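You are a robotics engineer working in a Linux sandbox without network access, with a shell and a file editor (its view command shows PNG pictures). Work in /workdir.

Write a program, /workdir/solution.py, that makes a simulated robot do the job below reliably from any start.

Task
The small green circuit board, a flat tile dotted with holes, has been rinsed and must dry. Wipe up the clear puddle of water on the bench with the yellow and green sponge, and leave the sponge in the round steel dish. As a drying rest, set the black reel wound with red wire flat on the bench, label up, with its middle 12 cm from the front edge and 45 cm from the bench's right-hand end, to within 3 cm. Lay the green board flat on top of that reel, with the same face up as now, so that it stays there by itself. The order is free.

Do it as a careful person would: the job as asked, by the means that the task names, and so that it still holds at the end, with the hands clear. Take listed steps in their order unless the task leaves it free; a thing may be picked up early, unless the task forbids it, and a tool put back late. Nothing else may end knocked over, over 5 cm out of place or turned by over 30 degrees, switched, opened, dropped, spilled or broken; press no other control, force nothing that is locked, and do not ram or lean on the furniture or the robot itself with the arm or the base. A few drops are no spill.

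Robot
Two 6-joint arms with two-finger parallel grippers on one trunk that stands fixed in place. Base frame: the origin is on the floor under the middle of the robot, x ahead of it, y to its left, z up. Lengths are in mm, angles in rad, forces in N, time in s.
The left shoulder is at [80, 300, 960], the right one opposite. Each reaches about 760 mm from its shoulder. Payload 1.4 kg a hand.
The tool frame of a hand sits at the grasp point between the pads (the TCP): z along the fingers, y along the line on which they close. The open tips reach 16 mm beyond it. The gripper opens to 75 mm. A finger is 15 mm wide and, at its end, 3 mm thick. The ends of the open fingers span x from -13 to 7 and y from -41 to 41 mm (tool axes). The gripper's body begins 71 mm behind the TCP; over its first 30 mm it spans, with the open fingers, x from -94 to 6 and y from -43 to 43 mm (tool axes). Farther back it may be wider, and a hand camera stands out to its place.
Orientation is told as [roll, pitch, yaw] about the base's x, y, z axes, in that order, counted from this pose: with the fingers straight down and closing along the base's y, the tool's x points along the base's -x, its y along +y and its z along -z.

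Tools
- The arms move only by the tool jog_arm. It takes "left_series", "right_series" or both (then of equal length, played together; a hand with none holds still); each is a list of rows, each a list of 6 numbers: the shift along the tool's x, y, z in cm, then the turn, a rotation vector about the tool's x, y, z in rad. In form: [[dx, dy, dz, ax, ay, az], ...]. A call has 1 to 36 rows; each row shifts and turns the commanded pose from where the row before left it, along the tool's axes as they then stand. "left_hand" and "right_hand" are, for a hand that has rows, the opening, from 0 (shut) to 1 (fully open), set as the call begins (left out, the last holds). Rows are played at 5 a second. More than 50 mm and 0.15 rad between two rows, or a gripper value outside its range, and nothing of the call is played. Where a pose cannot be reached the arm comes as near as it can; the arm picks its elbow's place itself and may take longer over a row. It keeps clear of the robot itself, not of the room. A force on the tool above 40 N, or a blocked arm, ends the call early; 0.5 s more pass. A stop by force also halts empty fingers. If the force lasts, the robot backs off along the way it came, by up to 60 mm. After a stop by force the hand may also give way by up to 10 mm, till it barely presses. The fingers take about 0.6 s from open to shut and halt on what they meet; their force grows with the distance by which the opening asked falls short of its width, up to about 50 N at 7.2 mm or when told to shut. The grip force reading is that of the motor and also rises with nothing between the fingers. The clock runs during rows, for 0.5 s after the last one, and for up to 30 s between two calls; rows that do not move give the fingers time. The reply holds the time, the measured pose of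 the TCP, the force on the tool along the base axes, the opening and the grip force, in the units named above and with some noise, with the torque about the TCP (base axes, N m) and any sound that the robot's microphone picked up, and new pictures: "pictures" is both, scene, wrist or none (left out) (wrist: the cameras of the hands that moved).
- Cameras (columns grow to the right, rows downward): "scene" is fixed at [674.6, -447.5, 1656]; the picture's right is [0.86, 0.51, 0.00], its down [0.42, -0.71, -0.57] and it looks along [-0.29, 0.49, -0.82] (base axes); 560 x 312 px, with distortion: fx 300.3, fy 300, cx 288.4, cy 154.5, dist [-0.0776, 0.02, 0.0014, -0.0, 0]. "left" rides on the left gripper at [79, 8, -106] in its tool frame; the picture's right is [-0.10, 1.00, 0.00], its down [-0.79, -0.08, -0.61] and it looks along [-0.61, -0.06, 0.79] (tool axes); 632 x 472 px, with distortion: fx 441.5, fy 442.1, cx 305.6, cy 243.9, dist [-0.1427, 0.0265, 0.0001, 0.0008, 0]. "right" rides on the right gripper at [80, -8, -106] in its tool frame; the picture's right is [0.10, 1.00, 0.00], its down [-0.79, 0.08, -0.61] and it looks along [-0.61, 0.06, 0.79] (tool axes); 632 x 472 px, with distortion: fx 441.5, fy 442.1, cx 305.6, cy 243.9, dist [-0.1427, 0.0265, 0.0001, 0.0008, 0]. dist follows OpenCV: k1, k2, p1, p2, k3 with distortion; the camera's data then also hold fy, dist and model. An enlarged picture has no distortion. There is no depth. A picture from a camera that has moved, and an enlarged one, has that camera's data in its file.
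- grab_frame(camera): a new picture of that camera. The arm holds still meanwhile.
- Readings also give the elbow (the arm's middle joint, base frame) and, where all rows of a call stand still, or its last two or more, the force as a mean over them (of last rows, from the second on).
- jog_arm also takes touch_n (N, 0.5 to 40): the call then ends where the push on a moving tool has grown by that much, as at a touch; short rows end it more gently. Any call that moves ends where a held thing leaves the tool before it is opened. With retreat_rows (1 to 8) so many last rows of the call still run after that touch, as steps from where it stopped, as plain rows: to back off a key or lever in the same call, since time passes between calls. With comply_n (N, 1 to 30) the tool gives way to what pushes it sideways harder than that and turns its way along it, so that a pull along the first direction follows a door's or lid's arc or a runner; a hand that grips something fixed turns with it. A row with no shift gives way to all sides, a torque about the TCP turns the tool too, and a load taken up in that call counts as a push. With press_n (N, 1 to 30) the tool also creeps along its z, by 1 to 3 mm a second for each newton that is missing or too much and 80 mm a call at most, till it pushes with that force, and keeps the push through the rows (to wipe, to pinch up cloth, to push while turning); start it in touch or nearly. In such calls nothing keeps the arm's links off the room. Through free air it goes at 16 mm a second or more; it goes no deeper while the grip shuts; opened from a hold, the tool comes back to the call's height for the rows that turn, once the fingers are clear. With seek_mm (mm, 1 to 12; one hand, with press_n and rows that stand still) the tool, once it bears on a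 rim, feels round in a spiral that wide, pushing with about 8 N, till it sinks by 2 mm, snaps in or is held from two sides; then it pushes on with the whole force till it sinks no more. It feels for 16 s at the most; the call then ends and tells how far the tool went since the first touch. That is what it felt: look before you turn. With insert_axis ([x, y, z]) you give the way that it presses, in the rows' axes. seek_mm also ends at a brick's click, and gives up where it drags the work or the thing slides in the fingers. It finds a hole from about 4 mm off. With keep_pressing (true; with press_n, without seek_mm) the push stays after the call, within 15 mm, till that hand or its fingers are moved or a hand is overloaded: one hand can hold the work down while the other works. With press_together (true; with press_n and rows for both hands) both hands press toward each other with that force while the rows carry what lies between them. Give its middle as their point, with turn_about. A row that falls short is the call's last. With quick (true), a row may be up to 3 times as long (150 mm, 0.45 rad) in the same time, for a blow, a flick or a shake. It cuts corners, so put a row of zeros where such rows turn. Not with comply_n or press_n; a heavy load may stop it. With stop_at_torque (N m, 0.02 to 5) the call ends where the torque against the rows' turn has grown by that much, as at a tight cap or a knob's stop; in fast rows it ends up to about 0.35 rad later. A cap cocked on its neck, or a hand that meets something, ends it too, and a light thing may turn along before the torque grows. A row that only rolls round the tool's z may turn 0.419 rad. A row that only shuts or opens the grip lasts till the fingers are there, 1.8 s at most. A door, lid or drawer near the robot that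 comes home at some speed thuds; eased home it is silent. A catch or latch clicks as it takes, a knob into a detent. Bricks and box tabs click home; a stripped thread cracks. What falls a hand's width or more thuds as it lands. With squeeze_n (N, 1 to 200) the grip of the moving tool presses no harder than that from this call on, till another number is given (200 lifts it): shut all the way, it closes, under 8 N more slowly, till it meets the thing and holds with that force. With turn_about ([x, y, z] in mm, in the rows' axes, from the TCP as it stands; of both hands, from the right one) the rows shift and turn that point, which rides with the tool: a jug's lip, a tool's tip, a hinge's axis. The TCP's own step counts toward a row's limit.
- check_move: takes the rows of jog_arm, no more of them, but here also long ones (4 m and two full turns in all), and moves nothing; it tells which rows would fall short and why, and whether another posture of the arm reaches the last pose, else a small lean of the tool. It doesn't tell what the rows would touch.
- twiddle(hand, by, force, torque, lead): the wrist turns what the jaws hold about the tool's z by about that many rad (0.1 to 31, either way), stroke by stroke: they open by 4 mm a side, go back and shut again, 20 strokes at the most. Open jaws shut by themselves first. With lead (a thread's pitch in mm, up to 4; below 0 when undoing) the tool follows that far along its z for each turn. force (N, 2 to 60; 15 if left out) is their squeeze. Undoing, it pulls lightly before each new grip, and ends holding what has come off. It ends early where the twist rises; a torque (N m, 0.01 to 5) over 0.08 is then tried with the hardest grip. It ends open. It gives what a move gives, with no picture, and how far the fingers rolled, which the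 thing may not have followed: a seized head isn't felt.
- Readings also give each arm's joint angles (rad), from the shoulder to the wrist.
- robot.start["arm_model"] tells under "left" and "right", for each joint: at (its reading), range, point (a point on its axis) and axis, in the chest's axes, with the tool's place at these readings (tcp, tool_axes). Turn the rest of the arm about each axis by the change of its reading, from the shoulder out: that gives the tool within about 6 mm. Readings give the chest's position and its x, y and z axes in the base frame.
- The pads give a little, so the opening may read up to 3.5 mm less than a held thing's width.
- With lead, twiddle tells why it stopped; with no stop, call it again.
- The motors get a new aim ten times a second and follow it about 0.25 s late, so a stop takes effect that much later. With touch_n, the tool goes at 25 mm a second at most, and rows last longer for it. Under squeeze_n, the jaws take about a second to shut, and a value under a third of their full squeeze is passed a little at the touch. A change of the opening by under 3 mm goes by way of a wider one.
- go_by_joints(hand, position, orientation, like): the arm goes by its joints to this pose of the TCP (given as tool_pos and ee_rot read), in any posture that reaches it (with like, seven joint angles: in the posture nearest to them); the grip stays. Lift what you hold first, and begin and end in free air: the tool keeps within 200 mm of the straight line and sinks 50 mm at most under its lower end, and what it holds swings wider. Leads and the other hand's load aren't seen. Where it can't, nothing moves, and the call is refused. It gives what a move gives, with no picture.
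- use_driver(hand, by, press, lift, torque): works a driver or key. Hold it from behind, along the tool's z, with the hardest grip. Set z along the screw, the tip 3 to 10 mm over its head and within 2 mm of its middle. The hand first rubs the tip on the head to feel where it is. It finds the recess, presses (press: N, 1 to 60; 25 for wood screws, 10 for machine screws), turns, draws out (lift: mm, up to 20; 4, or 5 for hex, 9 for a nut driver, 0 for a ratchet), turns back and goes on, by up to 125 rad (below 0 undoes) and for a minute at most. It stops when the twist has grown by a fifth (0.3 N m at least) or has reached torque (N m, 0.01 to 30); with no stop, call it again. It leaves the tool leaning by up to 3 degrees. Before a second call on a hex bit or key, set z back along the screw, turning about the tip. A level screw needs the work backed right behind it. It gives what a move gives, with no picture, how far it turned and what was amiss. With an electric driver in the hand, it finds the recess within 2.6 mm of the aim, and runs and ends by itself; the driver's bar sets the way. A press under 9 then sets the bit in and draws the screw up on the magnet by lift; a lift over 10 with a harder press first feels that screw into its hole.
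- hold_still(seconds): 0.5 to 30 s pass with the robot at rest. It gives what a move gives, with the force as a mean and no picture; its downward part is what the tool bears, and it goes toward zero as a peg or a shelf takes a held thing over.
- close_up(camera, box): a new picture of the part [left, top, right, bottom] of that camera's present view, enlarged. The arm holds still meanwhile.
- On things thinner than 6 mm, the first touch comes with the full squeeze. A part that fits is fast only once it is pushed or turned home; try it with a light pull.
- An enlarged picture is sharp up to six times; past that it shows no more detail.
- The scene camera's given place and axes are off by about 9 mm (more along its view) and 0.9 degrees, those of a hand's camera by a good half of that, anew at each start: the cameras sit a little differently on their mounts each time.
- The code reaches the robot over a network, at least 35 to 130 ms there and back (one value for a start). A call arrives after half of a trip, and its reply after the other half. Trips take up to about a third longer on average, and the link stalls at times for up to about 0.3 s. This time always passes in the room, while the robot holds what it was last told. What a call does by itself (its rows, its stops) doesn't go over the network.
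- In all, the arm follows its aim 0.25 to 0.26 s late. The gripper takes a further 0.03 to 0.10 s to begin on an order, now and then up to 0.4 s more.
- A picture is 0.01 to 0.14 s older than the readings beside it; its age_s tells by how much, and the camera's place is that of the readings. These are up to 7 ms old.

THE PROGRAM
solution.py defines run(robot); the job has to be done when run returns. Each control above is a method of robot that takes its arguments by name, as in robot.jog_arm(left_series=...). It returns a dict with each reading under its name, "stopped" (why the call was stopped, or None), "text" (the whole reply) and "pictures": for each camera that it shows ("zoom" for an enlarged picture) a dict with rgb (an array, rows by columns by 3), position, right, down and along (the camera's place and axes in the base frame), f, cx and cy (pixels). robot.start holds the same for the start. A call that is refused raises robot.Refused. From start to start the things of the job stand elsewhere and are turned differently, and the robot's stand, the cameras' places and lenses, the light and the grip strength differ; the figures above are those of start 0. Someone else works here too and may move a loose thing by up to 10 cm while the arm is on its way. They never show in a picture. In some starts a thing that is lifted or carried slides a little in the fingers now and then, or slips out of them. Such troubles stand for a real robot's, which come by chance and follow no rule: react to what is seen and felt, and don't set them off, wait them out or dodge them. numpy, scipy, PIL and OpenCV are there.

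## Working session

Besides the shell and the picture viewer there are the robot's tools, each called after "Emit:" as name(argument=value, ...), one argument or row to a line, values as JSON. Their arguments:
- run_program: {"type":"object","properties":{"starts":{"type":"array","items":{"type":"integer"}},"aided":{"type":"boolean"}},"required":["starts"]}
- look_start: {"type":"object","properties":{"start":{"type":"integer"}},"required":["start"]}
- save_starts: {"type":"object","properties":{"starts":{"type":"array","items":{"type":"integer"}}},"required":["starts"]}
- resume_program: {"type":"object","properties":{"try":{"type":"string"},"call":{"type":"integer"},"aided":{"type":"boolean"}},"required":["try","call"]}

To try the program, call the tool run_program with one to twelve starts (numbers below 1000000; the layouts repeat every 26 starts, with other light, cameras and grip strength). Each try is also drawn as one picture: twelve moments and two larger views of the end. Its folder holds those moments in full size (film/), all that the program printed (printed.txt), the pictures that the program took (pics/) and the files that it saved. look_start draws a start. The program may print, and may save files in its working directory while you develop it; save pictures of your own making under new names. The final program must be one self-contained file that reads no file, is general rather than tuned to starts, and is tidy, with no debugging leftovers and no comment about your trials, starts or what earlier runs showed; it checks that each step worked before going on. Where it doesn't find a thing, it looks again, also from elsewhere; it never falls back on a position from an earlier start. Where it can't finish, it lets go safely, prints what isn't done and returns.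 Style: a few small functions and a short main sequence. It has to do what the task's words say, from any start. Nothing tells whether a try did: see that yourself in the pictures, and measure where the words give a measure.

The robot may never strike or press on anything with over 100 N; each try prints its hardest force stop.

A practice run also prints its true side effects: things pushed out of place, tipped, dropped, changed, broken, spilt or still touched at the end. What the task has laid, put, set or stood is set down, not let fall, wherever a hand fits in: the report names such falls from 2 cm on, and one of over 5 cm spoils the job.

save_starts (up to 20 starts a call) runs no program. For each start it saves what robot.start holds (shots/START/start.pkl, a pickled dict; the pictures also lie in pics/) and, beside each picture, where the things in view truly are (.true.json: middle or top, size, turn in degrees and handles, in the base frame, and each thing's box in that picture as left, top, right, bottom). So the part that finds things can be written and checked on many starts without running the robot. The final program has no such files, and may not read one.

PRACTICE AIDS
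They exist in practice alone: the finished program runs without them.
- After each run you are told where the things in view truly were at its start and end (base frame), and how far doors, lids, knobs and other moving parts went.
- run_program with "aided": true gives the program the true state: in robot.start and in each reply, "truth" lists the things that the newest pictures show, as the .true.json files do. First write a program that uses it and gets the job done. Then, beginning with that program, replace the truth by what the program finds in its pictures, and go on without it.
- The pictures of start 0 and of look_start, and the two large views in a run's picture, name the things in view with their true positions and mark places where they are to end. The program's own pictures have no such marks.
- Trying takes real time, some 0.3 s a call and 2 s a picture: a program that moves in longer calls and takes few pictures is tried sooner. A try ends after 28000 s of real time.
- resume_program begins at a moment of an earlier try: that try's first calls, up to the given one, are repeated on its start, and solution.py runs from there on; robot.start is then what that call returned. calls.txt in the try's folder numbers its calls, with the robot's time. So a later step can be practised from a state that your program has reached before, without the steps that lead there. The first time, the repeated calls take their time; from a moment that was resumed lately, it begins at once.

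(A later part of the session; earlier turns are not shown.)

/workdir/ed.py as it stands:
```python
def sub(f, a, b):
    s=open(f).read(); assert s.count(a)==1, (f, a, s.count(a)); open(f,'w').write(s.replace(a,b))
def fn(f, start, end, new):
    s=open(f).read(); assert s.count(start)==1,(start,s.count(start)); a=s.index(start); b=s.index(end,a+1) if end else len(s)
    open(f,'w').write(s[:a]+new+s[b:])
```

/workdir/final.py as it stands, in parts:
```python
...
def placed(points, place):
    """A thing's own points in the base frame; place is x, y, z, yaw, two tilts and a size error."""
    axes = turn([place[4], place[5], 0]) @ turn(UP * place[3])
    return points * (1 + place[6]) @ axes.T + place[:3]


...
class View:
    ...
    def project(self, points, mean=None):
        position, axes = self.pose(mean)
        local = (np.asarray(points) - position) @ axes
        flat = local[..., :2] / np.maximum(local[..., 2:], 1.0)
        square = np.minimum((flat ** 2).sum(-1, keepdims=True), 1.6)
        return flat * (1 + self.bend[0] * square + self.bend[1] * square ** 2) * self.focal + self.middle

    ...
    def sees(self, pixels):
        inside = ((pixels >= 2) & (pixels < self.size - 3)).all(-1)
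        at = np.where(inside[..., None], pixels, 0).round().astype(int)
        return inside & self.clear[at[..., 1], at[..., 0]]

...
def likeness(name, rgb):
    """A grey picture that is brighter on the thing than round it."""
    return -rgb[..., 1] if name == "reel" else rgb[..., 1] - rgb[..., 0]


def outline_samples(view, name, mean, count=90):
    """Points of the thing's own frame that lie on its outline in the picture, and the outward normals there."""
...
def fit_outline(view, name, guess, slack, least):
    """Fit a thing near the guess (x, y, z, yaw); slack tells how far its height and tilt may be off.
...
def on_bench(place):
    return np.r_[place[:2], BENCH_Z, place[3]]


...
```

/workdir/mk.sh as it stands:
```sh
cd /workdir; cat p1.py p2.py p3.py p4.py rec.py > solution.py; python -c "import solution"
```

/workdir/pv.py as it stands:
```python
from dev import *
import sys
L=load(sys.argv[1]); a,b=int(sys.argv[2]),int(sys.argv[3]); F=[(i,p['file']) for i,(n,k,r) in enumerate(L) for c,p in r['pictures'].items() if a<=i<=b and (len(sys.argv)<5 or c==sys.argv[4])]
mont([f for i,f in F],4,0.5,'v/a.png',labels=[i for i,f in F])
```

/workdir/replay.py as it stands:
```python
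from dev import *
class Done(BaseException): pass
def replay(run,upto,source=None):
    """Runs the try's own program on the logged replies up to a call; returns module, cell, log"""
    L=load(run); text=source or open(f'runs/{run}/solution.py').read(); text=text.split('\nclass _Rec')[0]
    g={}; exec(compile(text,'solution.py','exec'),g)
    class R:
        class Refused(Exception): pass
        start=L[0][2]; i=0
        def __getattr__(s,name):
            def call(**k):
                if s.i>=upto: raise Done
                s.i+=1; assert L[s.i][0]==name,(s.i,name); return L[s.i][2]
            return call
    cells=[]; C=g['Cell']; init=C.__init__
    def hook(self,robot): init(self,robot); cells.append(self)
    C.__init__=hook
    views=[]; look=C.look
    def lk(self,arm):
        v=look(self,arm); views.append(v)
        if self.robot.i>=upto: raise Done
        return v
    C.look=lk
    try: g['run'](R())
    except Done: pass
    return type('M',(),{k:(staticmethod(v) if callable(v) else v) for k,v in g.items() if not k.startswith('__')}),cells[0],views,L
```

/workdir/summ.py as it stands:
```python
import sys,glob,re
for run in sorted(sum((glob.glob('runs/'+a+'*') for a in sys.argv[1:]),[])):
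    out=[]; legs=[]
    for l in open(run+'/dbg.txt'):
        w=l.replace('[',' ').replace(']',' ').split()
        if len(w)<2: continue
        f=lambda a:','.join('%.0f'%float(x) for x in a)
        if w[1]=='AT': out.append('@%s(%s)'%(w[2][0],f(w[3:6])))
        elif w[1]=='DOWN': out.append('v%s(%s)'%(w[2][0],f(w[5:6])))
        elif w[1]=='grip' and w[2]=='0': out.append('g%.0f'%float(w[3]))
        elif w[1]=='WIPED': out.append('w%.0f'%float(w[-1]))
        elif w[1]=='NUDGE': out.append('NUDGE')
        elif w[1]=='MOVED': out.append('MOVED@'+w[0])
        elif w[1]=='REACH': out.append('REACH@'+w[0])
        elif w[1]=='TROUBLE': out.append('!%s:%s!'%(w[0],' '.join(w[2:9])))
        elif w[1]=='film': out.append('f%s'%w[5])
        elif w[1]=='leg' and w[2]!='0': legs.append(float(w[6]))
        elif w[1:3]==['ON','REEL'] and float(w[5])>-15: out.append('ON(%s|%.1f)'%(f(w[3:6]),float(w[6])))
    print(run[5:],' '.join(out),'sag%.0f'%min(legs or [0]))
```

View /workdir/v/a.png

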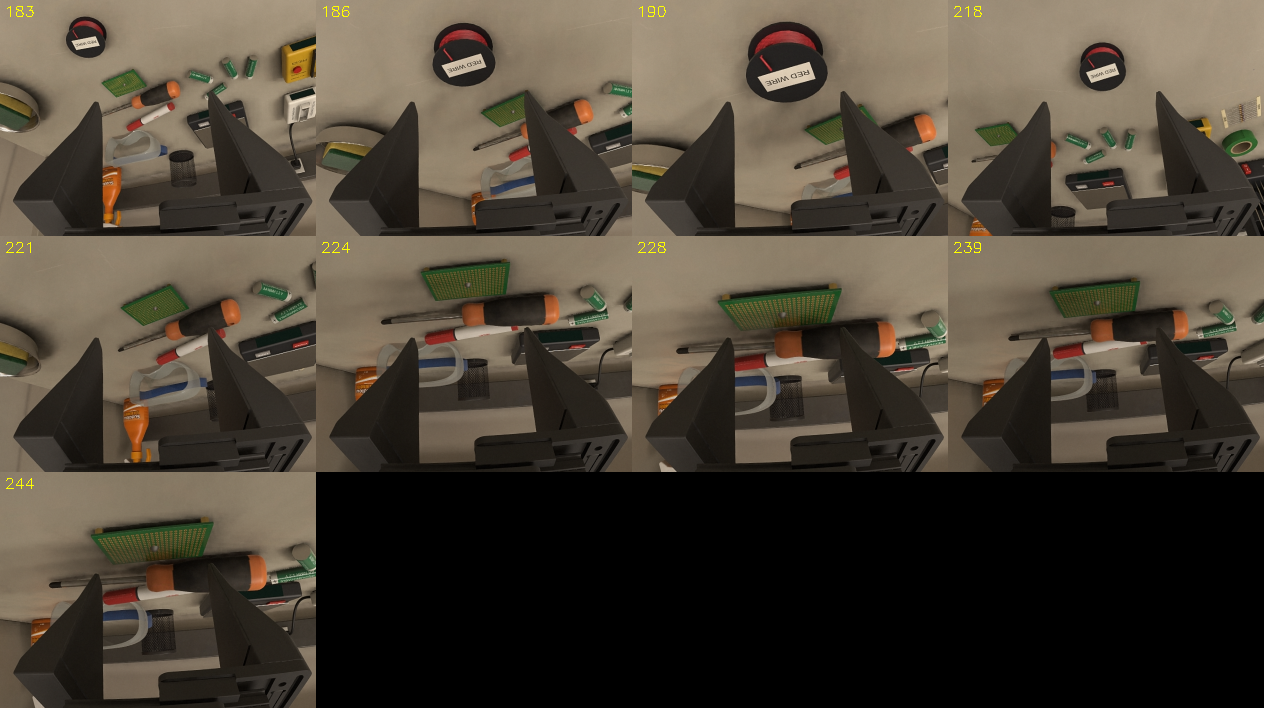

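```bash
cd /workdir && sh mk.sh; echo 'MOVES={(400,-370):(10,-75),(350,-470):(25,-68),(350,-420):(30,-20),(350,-370):(-72,20),(300,-420):(-80,20)}' >> solution.py; cat mv.py >> solution.py; python -c "import solution"
```

```text
(no output)
```

Emit:
run_program(
  starts=[132,148,146,153],
)

```text
start 132: the program ran to its end; ended at 726 s after 504 calls; force stops 0; side effects: none; picture: runs/023_start132/film.png
truly, at the start (base frame, mm): sponge middle [609.0, -47.0, 876.0]; steel parts dish middle [460.0, -112.0, 881.0], turned -5.0 degrees; red wire reel middle [580.0, 260.0, 875.0], turned -90.0 degrees; green practice board middle [620.0, 140.0, 864.0], turned -90.0 degrees; rechargeable aa cell middle [700.0, 250.0, 867.0], turned 8.0 degrees; rechargeable aa cell middle [695.0, 195.0, 867.0], turned 40.0 degrees; rechargeable aa cell middle [715.0, 285.0, 867.0], turned -18.0 degrees; 680 ohm resistor strip middle [700.0, 480.0, 861.0], turned -73.0 degrees; rechargeable aa cell middle [750.0, 210.0, 867.0], turned -65.0 degrees; cross screwdriver middle [700.0, 50.0, 875.0], turned -85.0 degrees; insulating tape middle [780.0, 490.0, 869.0], turned -90.0 degrees; scale power button middle [827.0, 220.0, 888.0], slid to -0.0 (shut 0.0, open 2.0); marker pen middle [765.0, 50.0, 869.0], turned -76.0 degrees
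truly, at the end (base frame, mm): sponge middle [465.0, -106.0, 890.0]; steel parts dish middle [460.0, -112.0, 881.0], turned -5.0 degrees; red wire reel middle [519.0, 72.0, 875.0], turned -101.0 degrees; green practice board middle [521.0, 70.0, 887.0], turned -115.0 degrees
truly, parts that move: scale power button slides from 0 (shut) to 2 (open) mm: -0 at the start, -0 to -0 on the way, -0 at the end; tester spring contact slides from 0 (shut) to 5 (open) mm: -0 at the start, -0 to -0 on the way, -0 at the end; scale tare button slides from 0 (shut) to 2 (open) mm: -0 at the start, -0 to -0 on the way, -0 at the end; cell test button slides from 0 (shut) to 2 (open) mm: -0 at the start, -0 to -0 on the way, -0 at the end; top pedestal drawer slides from 0 (shut) to 455 (open) mm: 0 at the start, 0 to 0 on the way, 0 at the end; flux remover bottle trigger turns from 0 (shut) to 20 (open) degrees: -0 at the start, -0 to -0 on the way, -0 at the end
Trouble: the board could not be taken

start 148: the program ran to its end; ended at 491 s after 334 calls; force stops 0; side effects: none; picture: runs/023_start148/film.png
truly, at the start (base frame, mm): sponge middle [529.0, -85.0, 876.0]; steel parts dish middle [517.0, -248.0, 881.0], turned 70.0 degrees; red wire reel middle [530.0, 160.0, 875.0], turned -90.0 degrees; lab bench top top [500.0, 300.0, 860.0], turned -90.0 degrees; green practice board middle [570.0, 40.0, 864.0], turned -90.0 degrees; rechargeable aa cell middle [650.0, 150.0, 867.0], turned 8.0 degrees; rechargeable aa cell middle [645.0, 95.0, 867.0], turned 40.0 degrees; cross screwdriver middle [650.0, -50.0, 875.0], turned -85.0 degrees
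truly, at the end (base frame, mm): sponge middle [516.0, -247.0, 890.0]; steel parts dish middle [517.0, -248.0, 881.0], turned 70.0 degrees; red wire reel middle [470.0, -25.0, 875.0], turned -113.0 degrees; green practice board middle [471.0, -28.0, 887.0], turned -129.0 degrees; rechargeable aa cell middle [650.0, 150.0, 867.0], turned 8.0 degrees; rechargeable aa cell middle [665.0, 185.0, 867.0], turned -18.0 degrees
truly, parts that move: tester spring contact slides from 0 (shut) to 5 (open) mm: -0 at the start, -0 to -0 on the way, -0 at the end; cell test button slides from 0 (shut) to 2 (open) mm: -0 at the start, -0 to -0 on the way, -0 at the end; scale power button slides from 0 (shut) to 2 (open) mm: -0 at the start, -0 to -0 on the way, -0 at the end; scale tare button slides from 0 (shut) to 2 (open) mm: -0 at the start, -0 to -0 on the way, -0 at the end; charger spring contact slides from 0 (shut) to 5 (open) mm: -0 at the start, -0 to -0 on the way, -0 at the end

start 146: the program ran to its end; ended at 329 s after 215 calls; force stops 0; side effects: none; picture: runs/023_start146/film.png
truly, at the start (base frame, mm): sponge middle [467.0, 19.0, 876.0]; steel parts dish middle [474.0, -187.0, 881.0], turned -150.0 degrees; red wire reel middle [530.0, 210.0, 875.0], turned -90.0 degrees; lab bench top top [500.0, 350.0, 860.0], turned -90.0 degrees; green practice board middle [570.0, 90.0, 864.0], turned -90.0 degrees; rechargeable aa cell middle [650.0, 200.0, 867.0], turned 8.0 degrees; rechargeable aa cell middle [665.0, 235.0, 867.0], turned -18.0 degrees; rechargeable aa cell middle [645.0, 145.0, 867.0], turned 40.0 degrees; rechargeable aa cell middle [700.0, 160.0, 867.0], turned -65.0 degrees; cross screwdriver middle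 [650.0, 0.0, 875.0], turned -85.0 degrees; pliers middle [663.0, 578.0, 868.0], turned -80.0 degrees; scale power button middle [777.0, 170.0, 888.0], slid to -0.0 (shut 0.0, open 2.0); scale tare button middle [777.0, 110.0, 888.0], slid to -0.0 (shut 0.0, open 2.0); marker pen middle [715.0, 0.0, 869.0], turned -76.0 degrees
truly, at the end (base frame, mm): sponge middle [475.0, -187.0, 890.0]; steel parts dish middle [474.0, -187.0, 881.0], turned -150.0 degrees; red wire reel middle [470.0, 29.0, 875.0], turned -120.0 degrees; green practice board middle [473.0, 27.0, 887.0], turned -123.0 degrees; rechargeable aa cell middle [650.0, 200.0, 867.0], turned 8.0 degrees; rechargeable aa cell middle [665.0, 235.0, 867.0], turned -18.0 degrees; rechargeable aa cell middle [645.0, 145.0, 867.0], turned 40.0 degrees
truly, parts that move: scale power button slides from 0 (shut) to 2 (open) mm: -0 at the start, -0 to -0 on the way, -0 at the end; scale tare button slides from 0 (shut) to 2 (open) mm: -0 at the start, -0 to -0 on the way, -0 at the end; cell test button slides from 0 (shut) to 2 (open) mm: -0 at the start, -0 to -0 on the way, -0 at the end; tester spring contact slides from 0 (shut) to 5 (open) mm: -0 at the start, -0 to -0 on the way, -0 at the end; charger spring contact slides from 0 (shut) to 5 (open) mm: -0 at the start, -0 to -0 on the way, -0 at the end

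start 153: the program ran to its end; ended at 347 s after 238 calls; force stops 0; side effects: none; picture: runs/023_start153/film.png
truly, at the start (base frame, mm): sponge middle [613.0, -124.0, 876.0]; steel parts dish middle [423.0, -196.0, 881.0], turned -97.0 degrees; red wire reel middle [530.0, 260.0, 875.0], turned -90.0 degrees; lab bench top top [500.0, 400.0, 860.0], turned -90.0 degrees; green practice board middle [570.0, 140.0, 864.0], turned -90.0 degrees; rechargeable aa cell middle [650.0, 250.0, 867.0], turned 8.0 degrees; rechargeable aa cell middle [665.0, 285.0, 867.0], turned -18.0 degrees; rechargeable aa cell middle [645.0, 195.0, 867.0], turned 40.0 degrees; rechargeable aa cell middle [700.0, 210.0, 867.0], turned -65.0 degrees; cross screwdriver middle [650.0, 50.0, 875.0], turned -85.0 degrees; scale power button middle [777.0, 220.0, 888.0], slid to -0.0 (shut 0.0, open 2.0); scale tare button middle [777.0, 160.0, 888.0], slid to -0.0 (shut 0.0, open 2.0); marker pen middle [715.0, 50.0, 869.0], turned -76.0 degrees
truly, at the end (base frame, mm): sponge middle [428.0, -189.0, 890.0]; steel parts dish middle [423.0, -196.0, 881.0], turned -98.0 degrees; red wire reel middle [470.0, 68.0, 875.0], turned -113.0 degrees; lab bench top top [500.0, 400.0, 860.0], turned -90.0 degrees; green practice board middle [470.0, 65.0, 887.0], turned -118.0 degrees; rechargeable aa cell middle [650.0, 250.0, 867.0], turned 8.0 degrees; rechargeable aa cell middle [645.0, 195.0, 867.0], turned 40.0 degrees; rechargeable aa cell middle [665.0, 285.0, 867.0], turned -18.0 degrees
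truly, parts that move: scale power button slides from 0 (shut) to 2 (open) mm: -0 at the start, -0 to -0 on the way, -0 at the end; scale tare button slides from 0 (shut) to 2 (open) mm: -0 at the start, -0 to -0 on the way, -0 at the end; tester spring contact slides from 0 (shut) to 5 (open) mm: -0 at the start, -0 to -0 on the way, -0 at the end; cell test button slides from 0 (shut) to 2 (open) mm: -0 at the start, -0 to -0 on the way, -0 at the end
```

```bash
cd /workdir; python summ.py 023; grep -E "PLAN|HARNESS|DOWN|TROUBLE|spot board|REEL OFF|AT |MOVED" runs/023_start132/dbg.txt | awk '/HARNESS/{f=1} f' | cut -c1-120 | head -70; grep PLAN runs/023_start148/dbg.txt
```

```text
023_start132 NUDGE @s(0,0,3) g49 w46 w46 f0.002 vs(5) @b(1,1,1) g69 vb(1) @r(-2,-0,1) g53 vr(2) @r(1,0,0) g54 vr(-1) MOVED@237 MOVED@245 MOVED@253 MOVED@262 MOVED@270 MOVED@278 MOVED@286 MOVED@294 !294:the board could not be taken! @r(0,-0,1) g53 vr(2) @r(-1,-1,-0) g54 vr(-1) MOVED@387 @b(1,-0,-1) g69 vb(-3) @r(1,-0,-0) g54 vr(0) @b(0,0,0) g69 vb(0) ON(1,-2,-1|5.8) sag-10
023_start146 @s(-0,-0,-2) g54 w46 w42 f-0.008 vs(-0) @b(-0,0,-1) g69 vb(-0) @r(1,0,0) g54 vr(2) @b(-1,1,1) g69 vb(1) ON(1,-1,-0|5.8) sag-10
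023_start148 @s(-0,-0,-1) g51 w43 w43 f0.005 vs(1) @b(-1,0,-1) g69 vb(-0) @r(-1,-0,-1) g54 vr(0) @r(0,-0,1) g54 vr(0) @b(1,0,1) g69 vb(1) @r(0,-0,-0) g54 vr(1) @b(-0,-0,2) g69 vb(-0) ON(-0,-3,-2|6.0) sag-10
023_start153 @s(-0,0,3) g50 w47 w46 f-0. vs(6) @b(1,0,1) g69 vb(1) MOVED@149 @r(-0,0,1) g54 vr(3) @b(-0,-1,1) g69 vb(1) ON(-2,-2,-0|5.9) sag-10
184 HARNESS DONE (400, -370) (10, -75)
193 REEL OFF [-0.45430482 -0.78292301  0.01641881 -0.45769882]
196 spot board [633.78  54.1  860.22   1.53  -0.    -0.     0.  ]
196 PLAN reel left -26 25
211 AT reel [0.52759303 0.02931199 0.27398363] [ 5.7 -3.3  4.5]
224 DOWN reel [ 0.4 -1.2 -0.6] [-11.    1.4   0.3]
230 spot board [634.02  53.69 860.07   1.52  -0.    -0.     0.  ]
230 PLAN board left -3 45
233 spot board [632.97  55.03 860.04   1.53   0.    -0.     0.  ]
237 spot board None
237 MOVED board
237 PLAN board left -3 45
241 spot board [632.98  55.11 860.05   1.53   0.    -0.     0.  ]
245 spot board None
245 MOVED board
245 PLAN board left -2 45
249 spot board [632.94  55.12 860.01   1.53   0.     0.     0.  ]
253 spot board None
253 MOVED board
253 PLAN board left -3 45
257 spot board [633.23  55.19 860.02   1.53  -0.     0.    -0.  ]
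262 spot board None
262 MOVED board
262 PLAN board left -3 45
266 spot board [633.07  55.07 860.03   1.53   0.     0.     0.  ]
270 spot board None
270 MOVED board
270 PLAN board left -2 45
274 spot board [632.92  55.24 859.96   1.53   0.    -0.    -0.  ]
278 spot board None
278 MOVED board
278 PLAN board left -3 45
282 spot board [633.16  55.2  859.97   1.53  -0.    -0.    -0.  ]
286 spot board None
286 MOVED board
286 PLAN board left -3 45
290 spot board [633.08  55.29 860.02   1.53   0.    -0.     0.  ]
294 spot board None
294 MOVED board
294 TROUBLE the board could not be taken
303 REEL OFF [ 29.77983173 195.51853483  -0.152954    -0.05635035]
303 PLAN reel left -4 25
306 PLAN reel left -8 30
317 AT reel [ 0.44132786 -0.1033008   1.24456038] [2.8 0.4 3.3]
332 DOWN reel [ 1.  -1.   1.6] [0.4 0.  2.3]
343 REEL OFF [ 2.87160606 -4.59721477  0.00918884 -0.45770285]
346 spot board [633.09  53.93 860.28   1.52  -0.    -0.     0.  ]
346 PLAN reel left -26 25
361 AT reel [-0.8814318  -0.66438472 -0.08611188] [ 0.3 -0.9  3.7]
375 DOWN reel [ 1.3  0.4 -0.9] [ 4.3 -0.5  3.2]
381 spot board [632.67  53.65 860.05   1.52  -0.    -0.     0.  ]
381 PLAN board left -3 45
384 spot board [632.12  54.46 860.01   1.52   0.    -0.     0.  ]
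387 spot board None
387 MOVED board
387 PLAN board left -3 45
391 spot board [632.23  54.8  860.03   1.52  -0.    -0.     0.  ]
396 spot board [633.2   57.16 860.06   1.53   0.     0.    -0.  ]
402 AT board [ 0.85658379 -0.02119893 -1.09367212] [-2.6  0.8  0.3]
412 DOWN board [-1.   0.1 -2.8] [-2.8  1.4  0.9]
423 spot board [547.47 171.22 859.88   1.32  -0.    -0.    -0.  ]
423 REEL OFF [ 31.38371547 197.26175684  -0.18218811  -0.05634981]
423 PLAN reel left -4 25
426 spot board [549.03 171.67 859.96   1.32  -0.    -0.    -0.  ]
430 spot board [548.95 171.65 860.23   1.31   0.    -0.     0.  ]
436 AT reel [ 0.68470912 -0.36372126 -0.30428081] [ 1.8 -0.8  3.2]
450 DOWN reel [-0.6  0.   0.4] [-0.1  1.   3.5]
461 spot board [549.35 171.67 860.08   1.32  -0.     0.     0.  ]
461 REEL OFF [-0.99179404 -0.19554351 -0.18250341 -0.45769682]
464 spot board [549.18 172.99 860.08   1.32  -0.    -0.     0.  ]
39 PLAN sponge right 16 25
141 PLAN reel left -16 25
181 PLAN reel left -38 25
209 PLAN board right -1 40
244 PLAN reel left -16 25
286 PLAN board left 41 30
```

```bash
cd /workdir && grep -E "^(237|245|387|396) " runs/023_start132/dbg.txt | cut -c1-140; grep -E "^(14[5-9]) " runs/023_start153/dbg.txt | cut -c1-140; cat > t19.py <<'EOF'
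from replay import *
ims=[]
for run,n in (('023_start132',237),('023_start132',233)):
    M,cell,V,L=replay(run,n); v=V[-1]; im=v.rgb[...,::-1].astype(np.uint8).copy()
    share,mean,cov=M.fit_outline(v,'board',M.on_bench(cell.belief['board']),M.FLAT,40); print(share,cell.belief['board'],mean[cell.belief.at['seen']])
    pts,nr=M.outline_samples(v,'board',mean); px=v.project(M.placed(pts,mean[cell.belief.at['seen']]),mean)
    im=cv2.resize(im,None,fx=2,fy=2,interpolation=cv2.INTER_CUBIC)
    g=cv2.resize(np.clip(128+4*M.likeness('board',v.rgb),0,255).astype(np.uint8),None,fx=2,fy=2); g=np.dstack([g]*3)
    for p,s in zip(px,v.sees(px)): cv2.circle(im,tuple((p*2+0.5).round().astype(int)),1,(255,0,255) if s else (255,0,0),-1)
    ims.append(np.hstack([im[50:450,300:950],g[50:450,300:950]]))
cv2.imwrite('v/a.png',np.vstack(ims))
EOF
python t19.py
```

```text
237 board left share 0.79 strain 0.5 vis 90 rms 0.06 [634.408  57.635 860.143   1.531   0.     -0.      0.   ]
237 spot board None
237 MOVED board
237 PLAN board left -3 45
245 board left share 0.77 strain 0.0 vis 90 rms 0.07 [633.897  58.202 859.996   1.529   0.      0.     -0.   ]
245 spot board None
245 MOVED board
245 PLAN board left -2 45
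387 board left share 0.74 strain 0.4 vis 90 rms 0.07 [633.465  57.353 860.098   1.527   0.001  -0.001   0.   ]
387 spot board None
387 MOVED board
387 PLAN board left -3 45
396 board left share 0.82 strain 0.0 vis 90 rms 0.07 [633.396  57.615 859.997   1.524   0.      0.     -0.   ]
396 spot board [633.2   57.16 860.06   1.53   0.     0.    -0.  ]
146 board left share 1.00 strain 0.1 vis 38 rms 0.01 [498.615 151.324 860.001   1.545  -0.     -0.      0.   ]
146 board left share 1.00 strain 0.0 vis 38 rms 0.01 [498.951 150.751 859.972   1.542  -0.008  -0.006   0.   ]
146 board left share 1.00 strain 0.2 vis 38 rms 0.01 [498.614 151.412 860.001   1.545  -0.     -0.      0.   ]
146 board left share 0.26 strain 2.1 vis 90 rms 0.11 [740.229 219.141 859.929   0.444   0.001   0.     -0.001]
146 board left share 0.22 strain 6.6 vis 90 rms 0.58 [680.201 261.384 859.84    1.19    0.001   0.001  -0.002]
146 board left share 1.00 strain 0.1 vis 32 rms 0.01 [481.547 164.602 883.944   1.543  -0.007  -0.006  -0.   ]
146 board left share 0.39 strain 19.9 vis 90 rms 0.24 [668.865 275.292 867.311   0.013   0.253   0.211  -0.001]
146 spot board None
146 reel left share 1.00 strain 5.4 vis 90 rms 0.09 [537.532 264.908 859.871   0.      0.      0.002  -0.009]
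146 spot reel [536.32 264.3  859.91   0.    -0.     0.    -0.01]
147    settle [-2.1 -0.7  0.8] [-0.1  0.4 -0.3] [-0.4 -0.6  0. ]
149 board left share 1.00 strain 0.3 vis 29 rms 0.08 [498.952 149.841 860.002   1.529  -0.001  -0.001   0.   ]
149 board left share 1.00 strain 0.1 vis 29 rms 0.02 [499.321 149.092 859.997   1.535  -0.017  -0.016   0.   ]
149 board left share 0.22 strain 0.8 vis 90 rms 0.40 [682.596 261.133 859.936   1.231   0.001  -0.     -0.001]
149 board left share 1.00 strain 0.2 vis 27 rms 0.07 [489.475 160.294 860.002  -0.041  -0.001  -0.      0.   ]
149 board left share 0.39 strain 2.1 vis 69 rms 0.08 [666.004 204.106 876.326   0.506   0.033   0.022  -0.   ]
149 board left share 0.38 strain 1.8 vis 90 rms 0.09 [700.948 209.765 886.727   3.051  -0.035  -0.124   0.   ]
149 spot board None
149 spot reel None
149 MOVED reel
149 PLAN reel left -4 20Traceback (most recent call last):
  File "/workdir/t19.py", line 4, in <module>
    M,cell,V,L=replay(run,n); v=V[-1]; im=v.rgb[...,::-1].astype(np.uint8).copy()
               ~~~~~~^^^^^^^
  File "/workdir/replay.py", line 24, in replay
    try: g['run'](R())
         ~~~~~~~~^^^^^
  File "solution.py", line 1256, in run
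    undone = work(cell, tries)
  File "solution.py", line 1240, in work
    attempt(cell, do)
    ~~~~~~~^^^^^^^^^^
  File "solution.py", line 1225, in attempt
    return action(cell, *arguments)
  File "solution.py", line 1175, in set_reel
    arm, lean = take(cell, "reel", [goal])
                ~~~~^^^^^^^^^^^^^^^^^^^^^^
  File "solution.py", line 984, in take
    if hover(cell, arm, name, pose) and close_in(cell, arm, name, heading, lean):
       ~~~~~^^^^^^^^^^^^^^^^^^^^^^^
  File "solution.py", line 928, in hover
    locate(cell, name)
    ~~~~~~^^^^^^^^^^^^
  File "solution.py", line 751, in locate
    view = face(cell, arm, point, away)
  File "solution.py", line 742, in face
    return cell.look(arm)
           ~~~~~~~~~^^^^^
  File "/workdir/replay.py", line 20, in lk
    v=look(self,arm); views.append(v)
  File "solution.py", line 668, in look
    self.reply = self.robot.hold_still(seconds=0.5)
                 ~~~~~~~~~~~~~~~~~~~~~^^^^^^^^^^^^^
  File "/workdir/replay.py", line 13, in call
    s.i+=1; assert L[s.i][0]==name,(s.i,name); return L[s.i][2]
                   ^^^^^^^^^^^^^^^
AssertionError: (128, 'hold_still')
```

View /workdir/v/a.png

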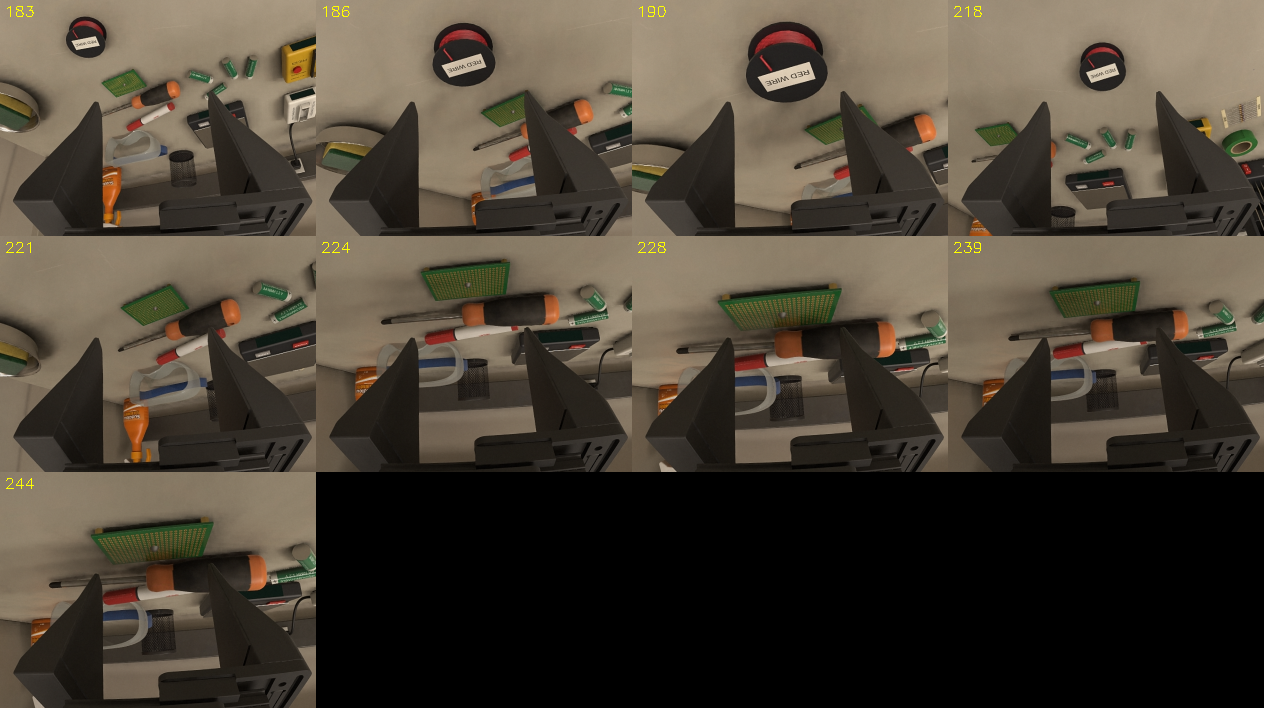

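```bash
cd /workdir && python - <<'EOF'
from ed import *
sub('replay.py',"text=text.split('\\nclass _Rec')[0]","text=text.split('\\nclass _Rec')[0]+('\\nMOVES='+text.split('\\nMOVES=')[1] if '\\nMOVES=' in text else '')")
EOF
python t19.py; cp v/a.png v/b.png; python pv.py 023_start153 143 160 left; grep -E "^(15[0-9]) " runs/023_start153/dbg.txt | grep -v "board left" | cut -c1-140
```

```text
0.7888888888888889 [632.97002165  55.03058112 860.04454795   1.52676874] [634.40751161  57.63457067 860.1428923    1.53120835   0.0004545   -0.00035558   0.00045079]
0.9666666666666667 [634.01703729  53.69127979 860.06803017   1.52348582] [632.73872866  55.25837626 860.0497413    1.52442342   0.0008032   -0.00121899   0.00029415]
153 spot board None
153 reel left share 0.97 strain 0.7 vis 74 rms 0.09 [592.356 212.312 860.015  -0.     -0.      0.001   0.001]
153 spot reel [592.36 212.31 860.02  -0.    -0.     0.     0.  ]
153 PLAN reel left -9 30
156 spot board None
156 reel left share 1.00 strain 1.0 vis 90 rms 0.08 [591.303 210.337 860.014  -0.     -0.      0.002   0.001]
156 spot reel [591.51 210.42 859.96  -0.     0.     0.     0.  ]
157    settle [1.3 0.  1.4] [-0.1 -0.4 -0.1] [-7.4  2.4 -1.4]
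159 spot board None
159 reel left share 1.00 strain 0.1 vis 68 rms 0.08 [588.627 211.21  859.96   -0.      0.      0.     -0.002]
159 spot reel [588.99 211.15 859.78  -0.     0.     0.     0.  ]
```

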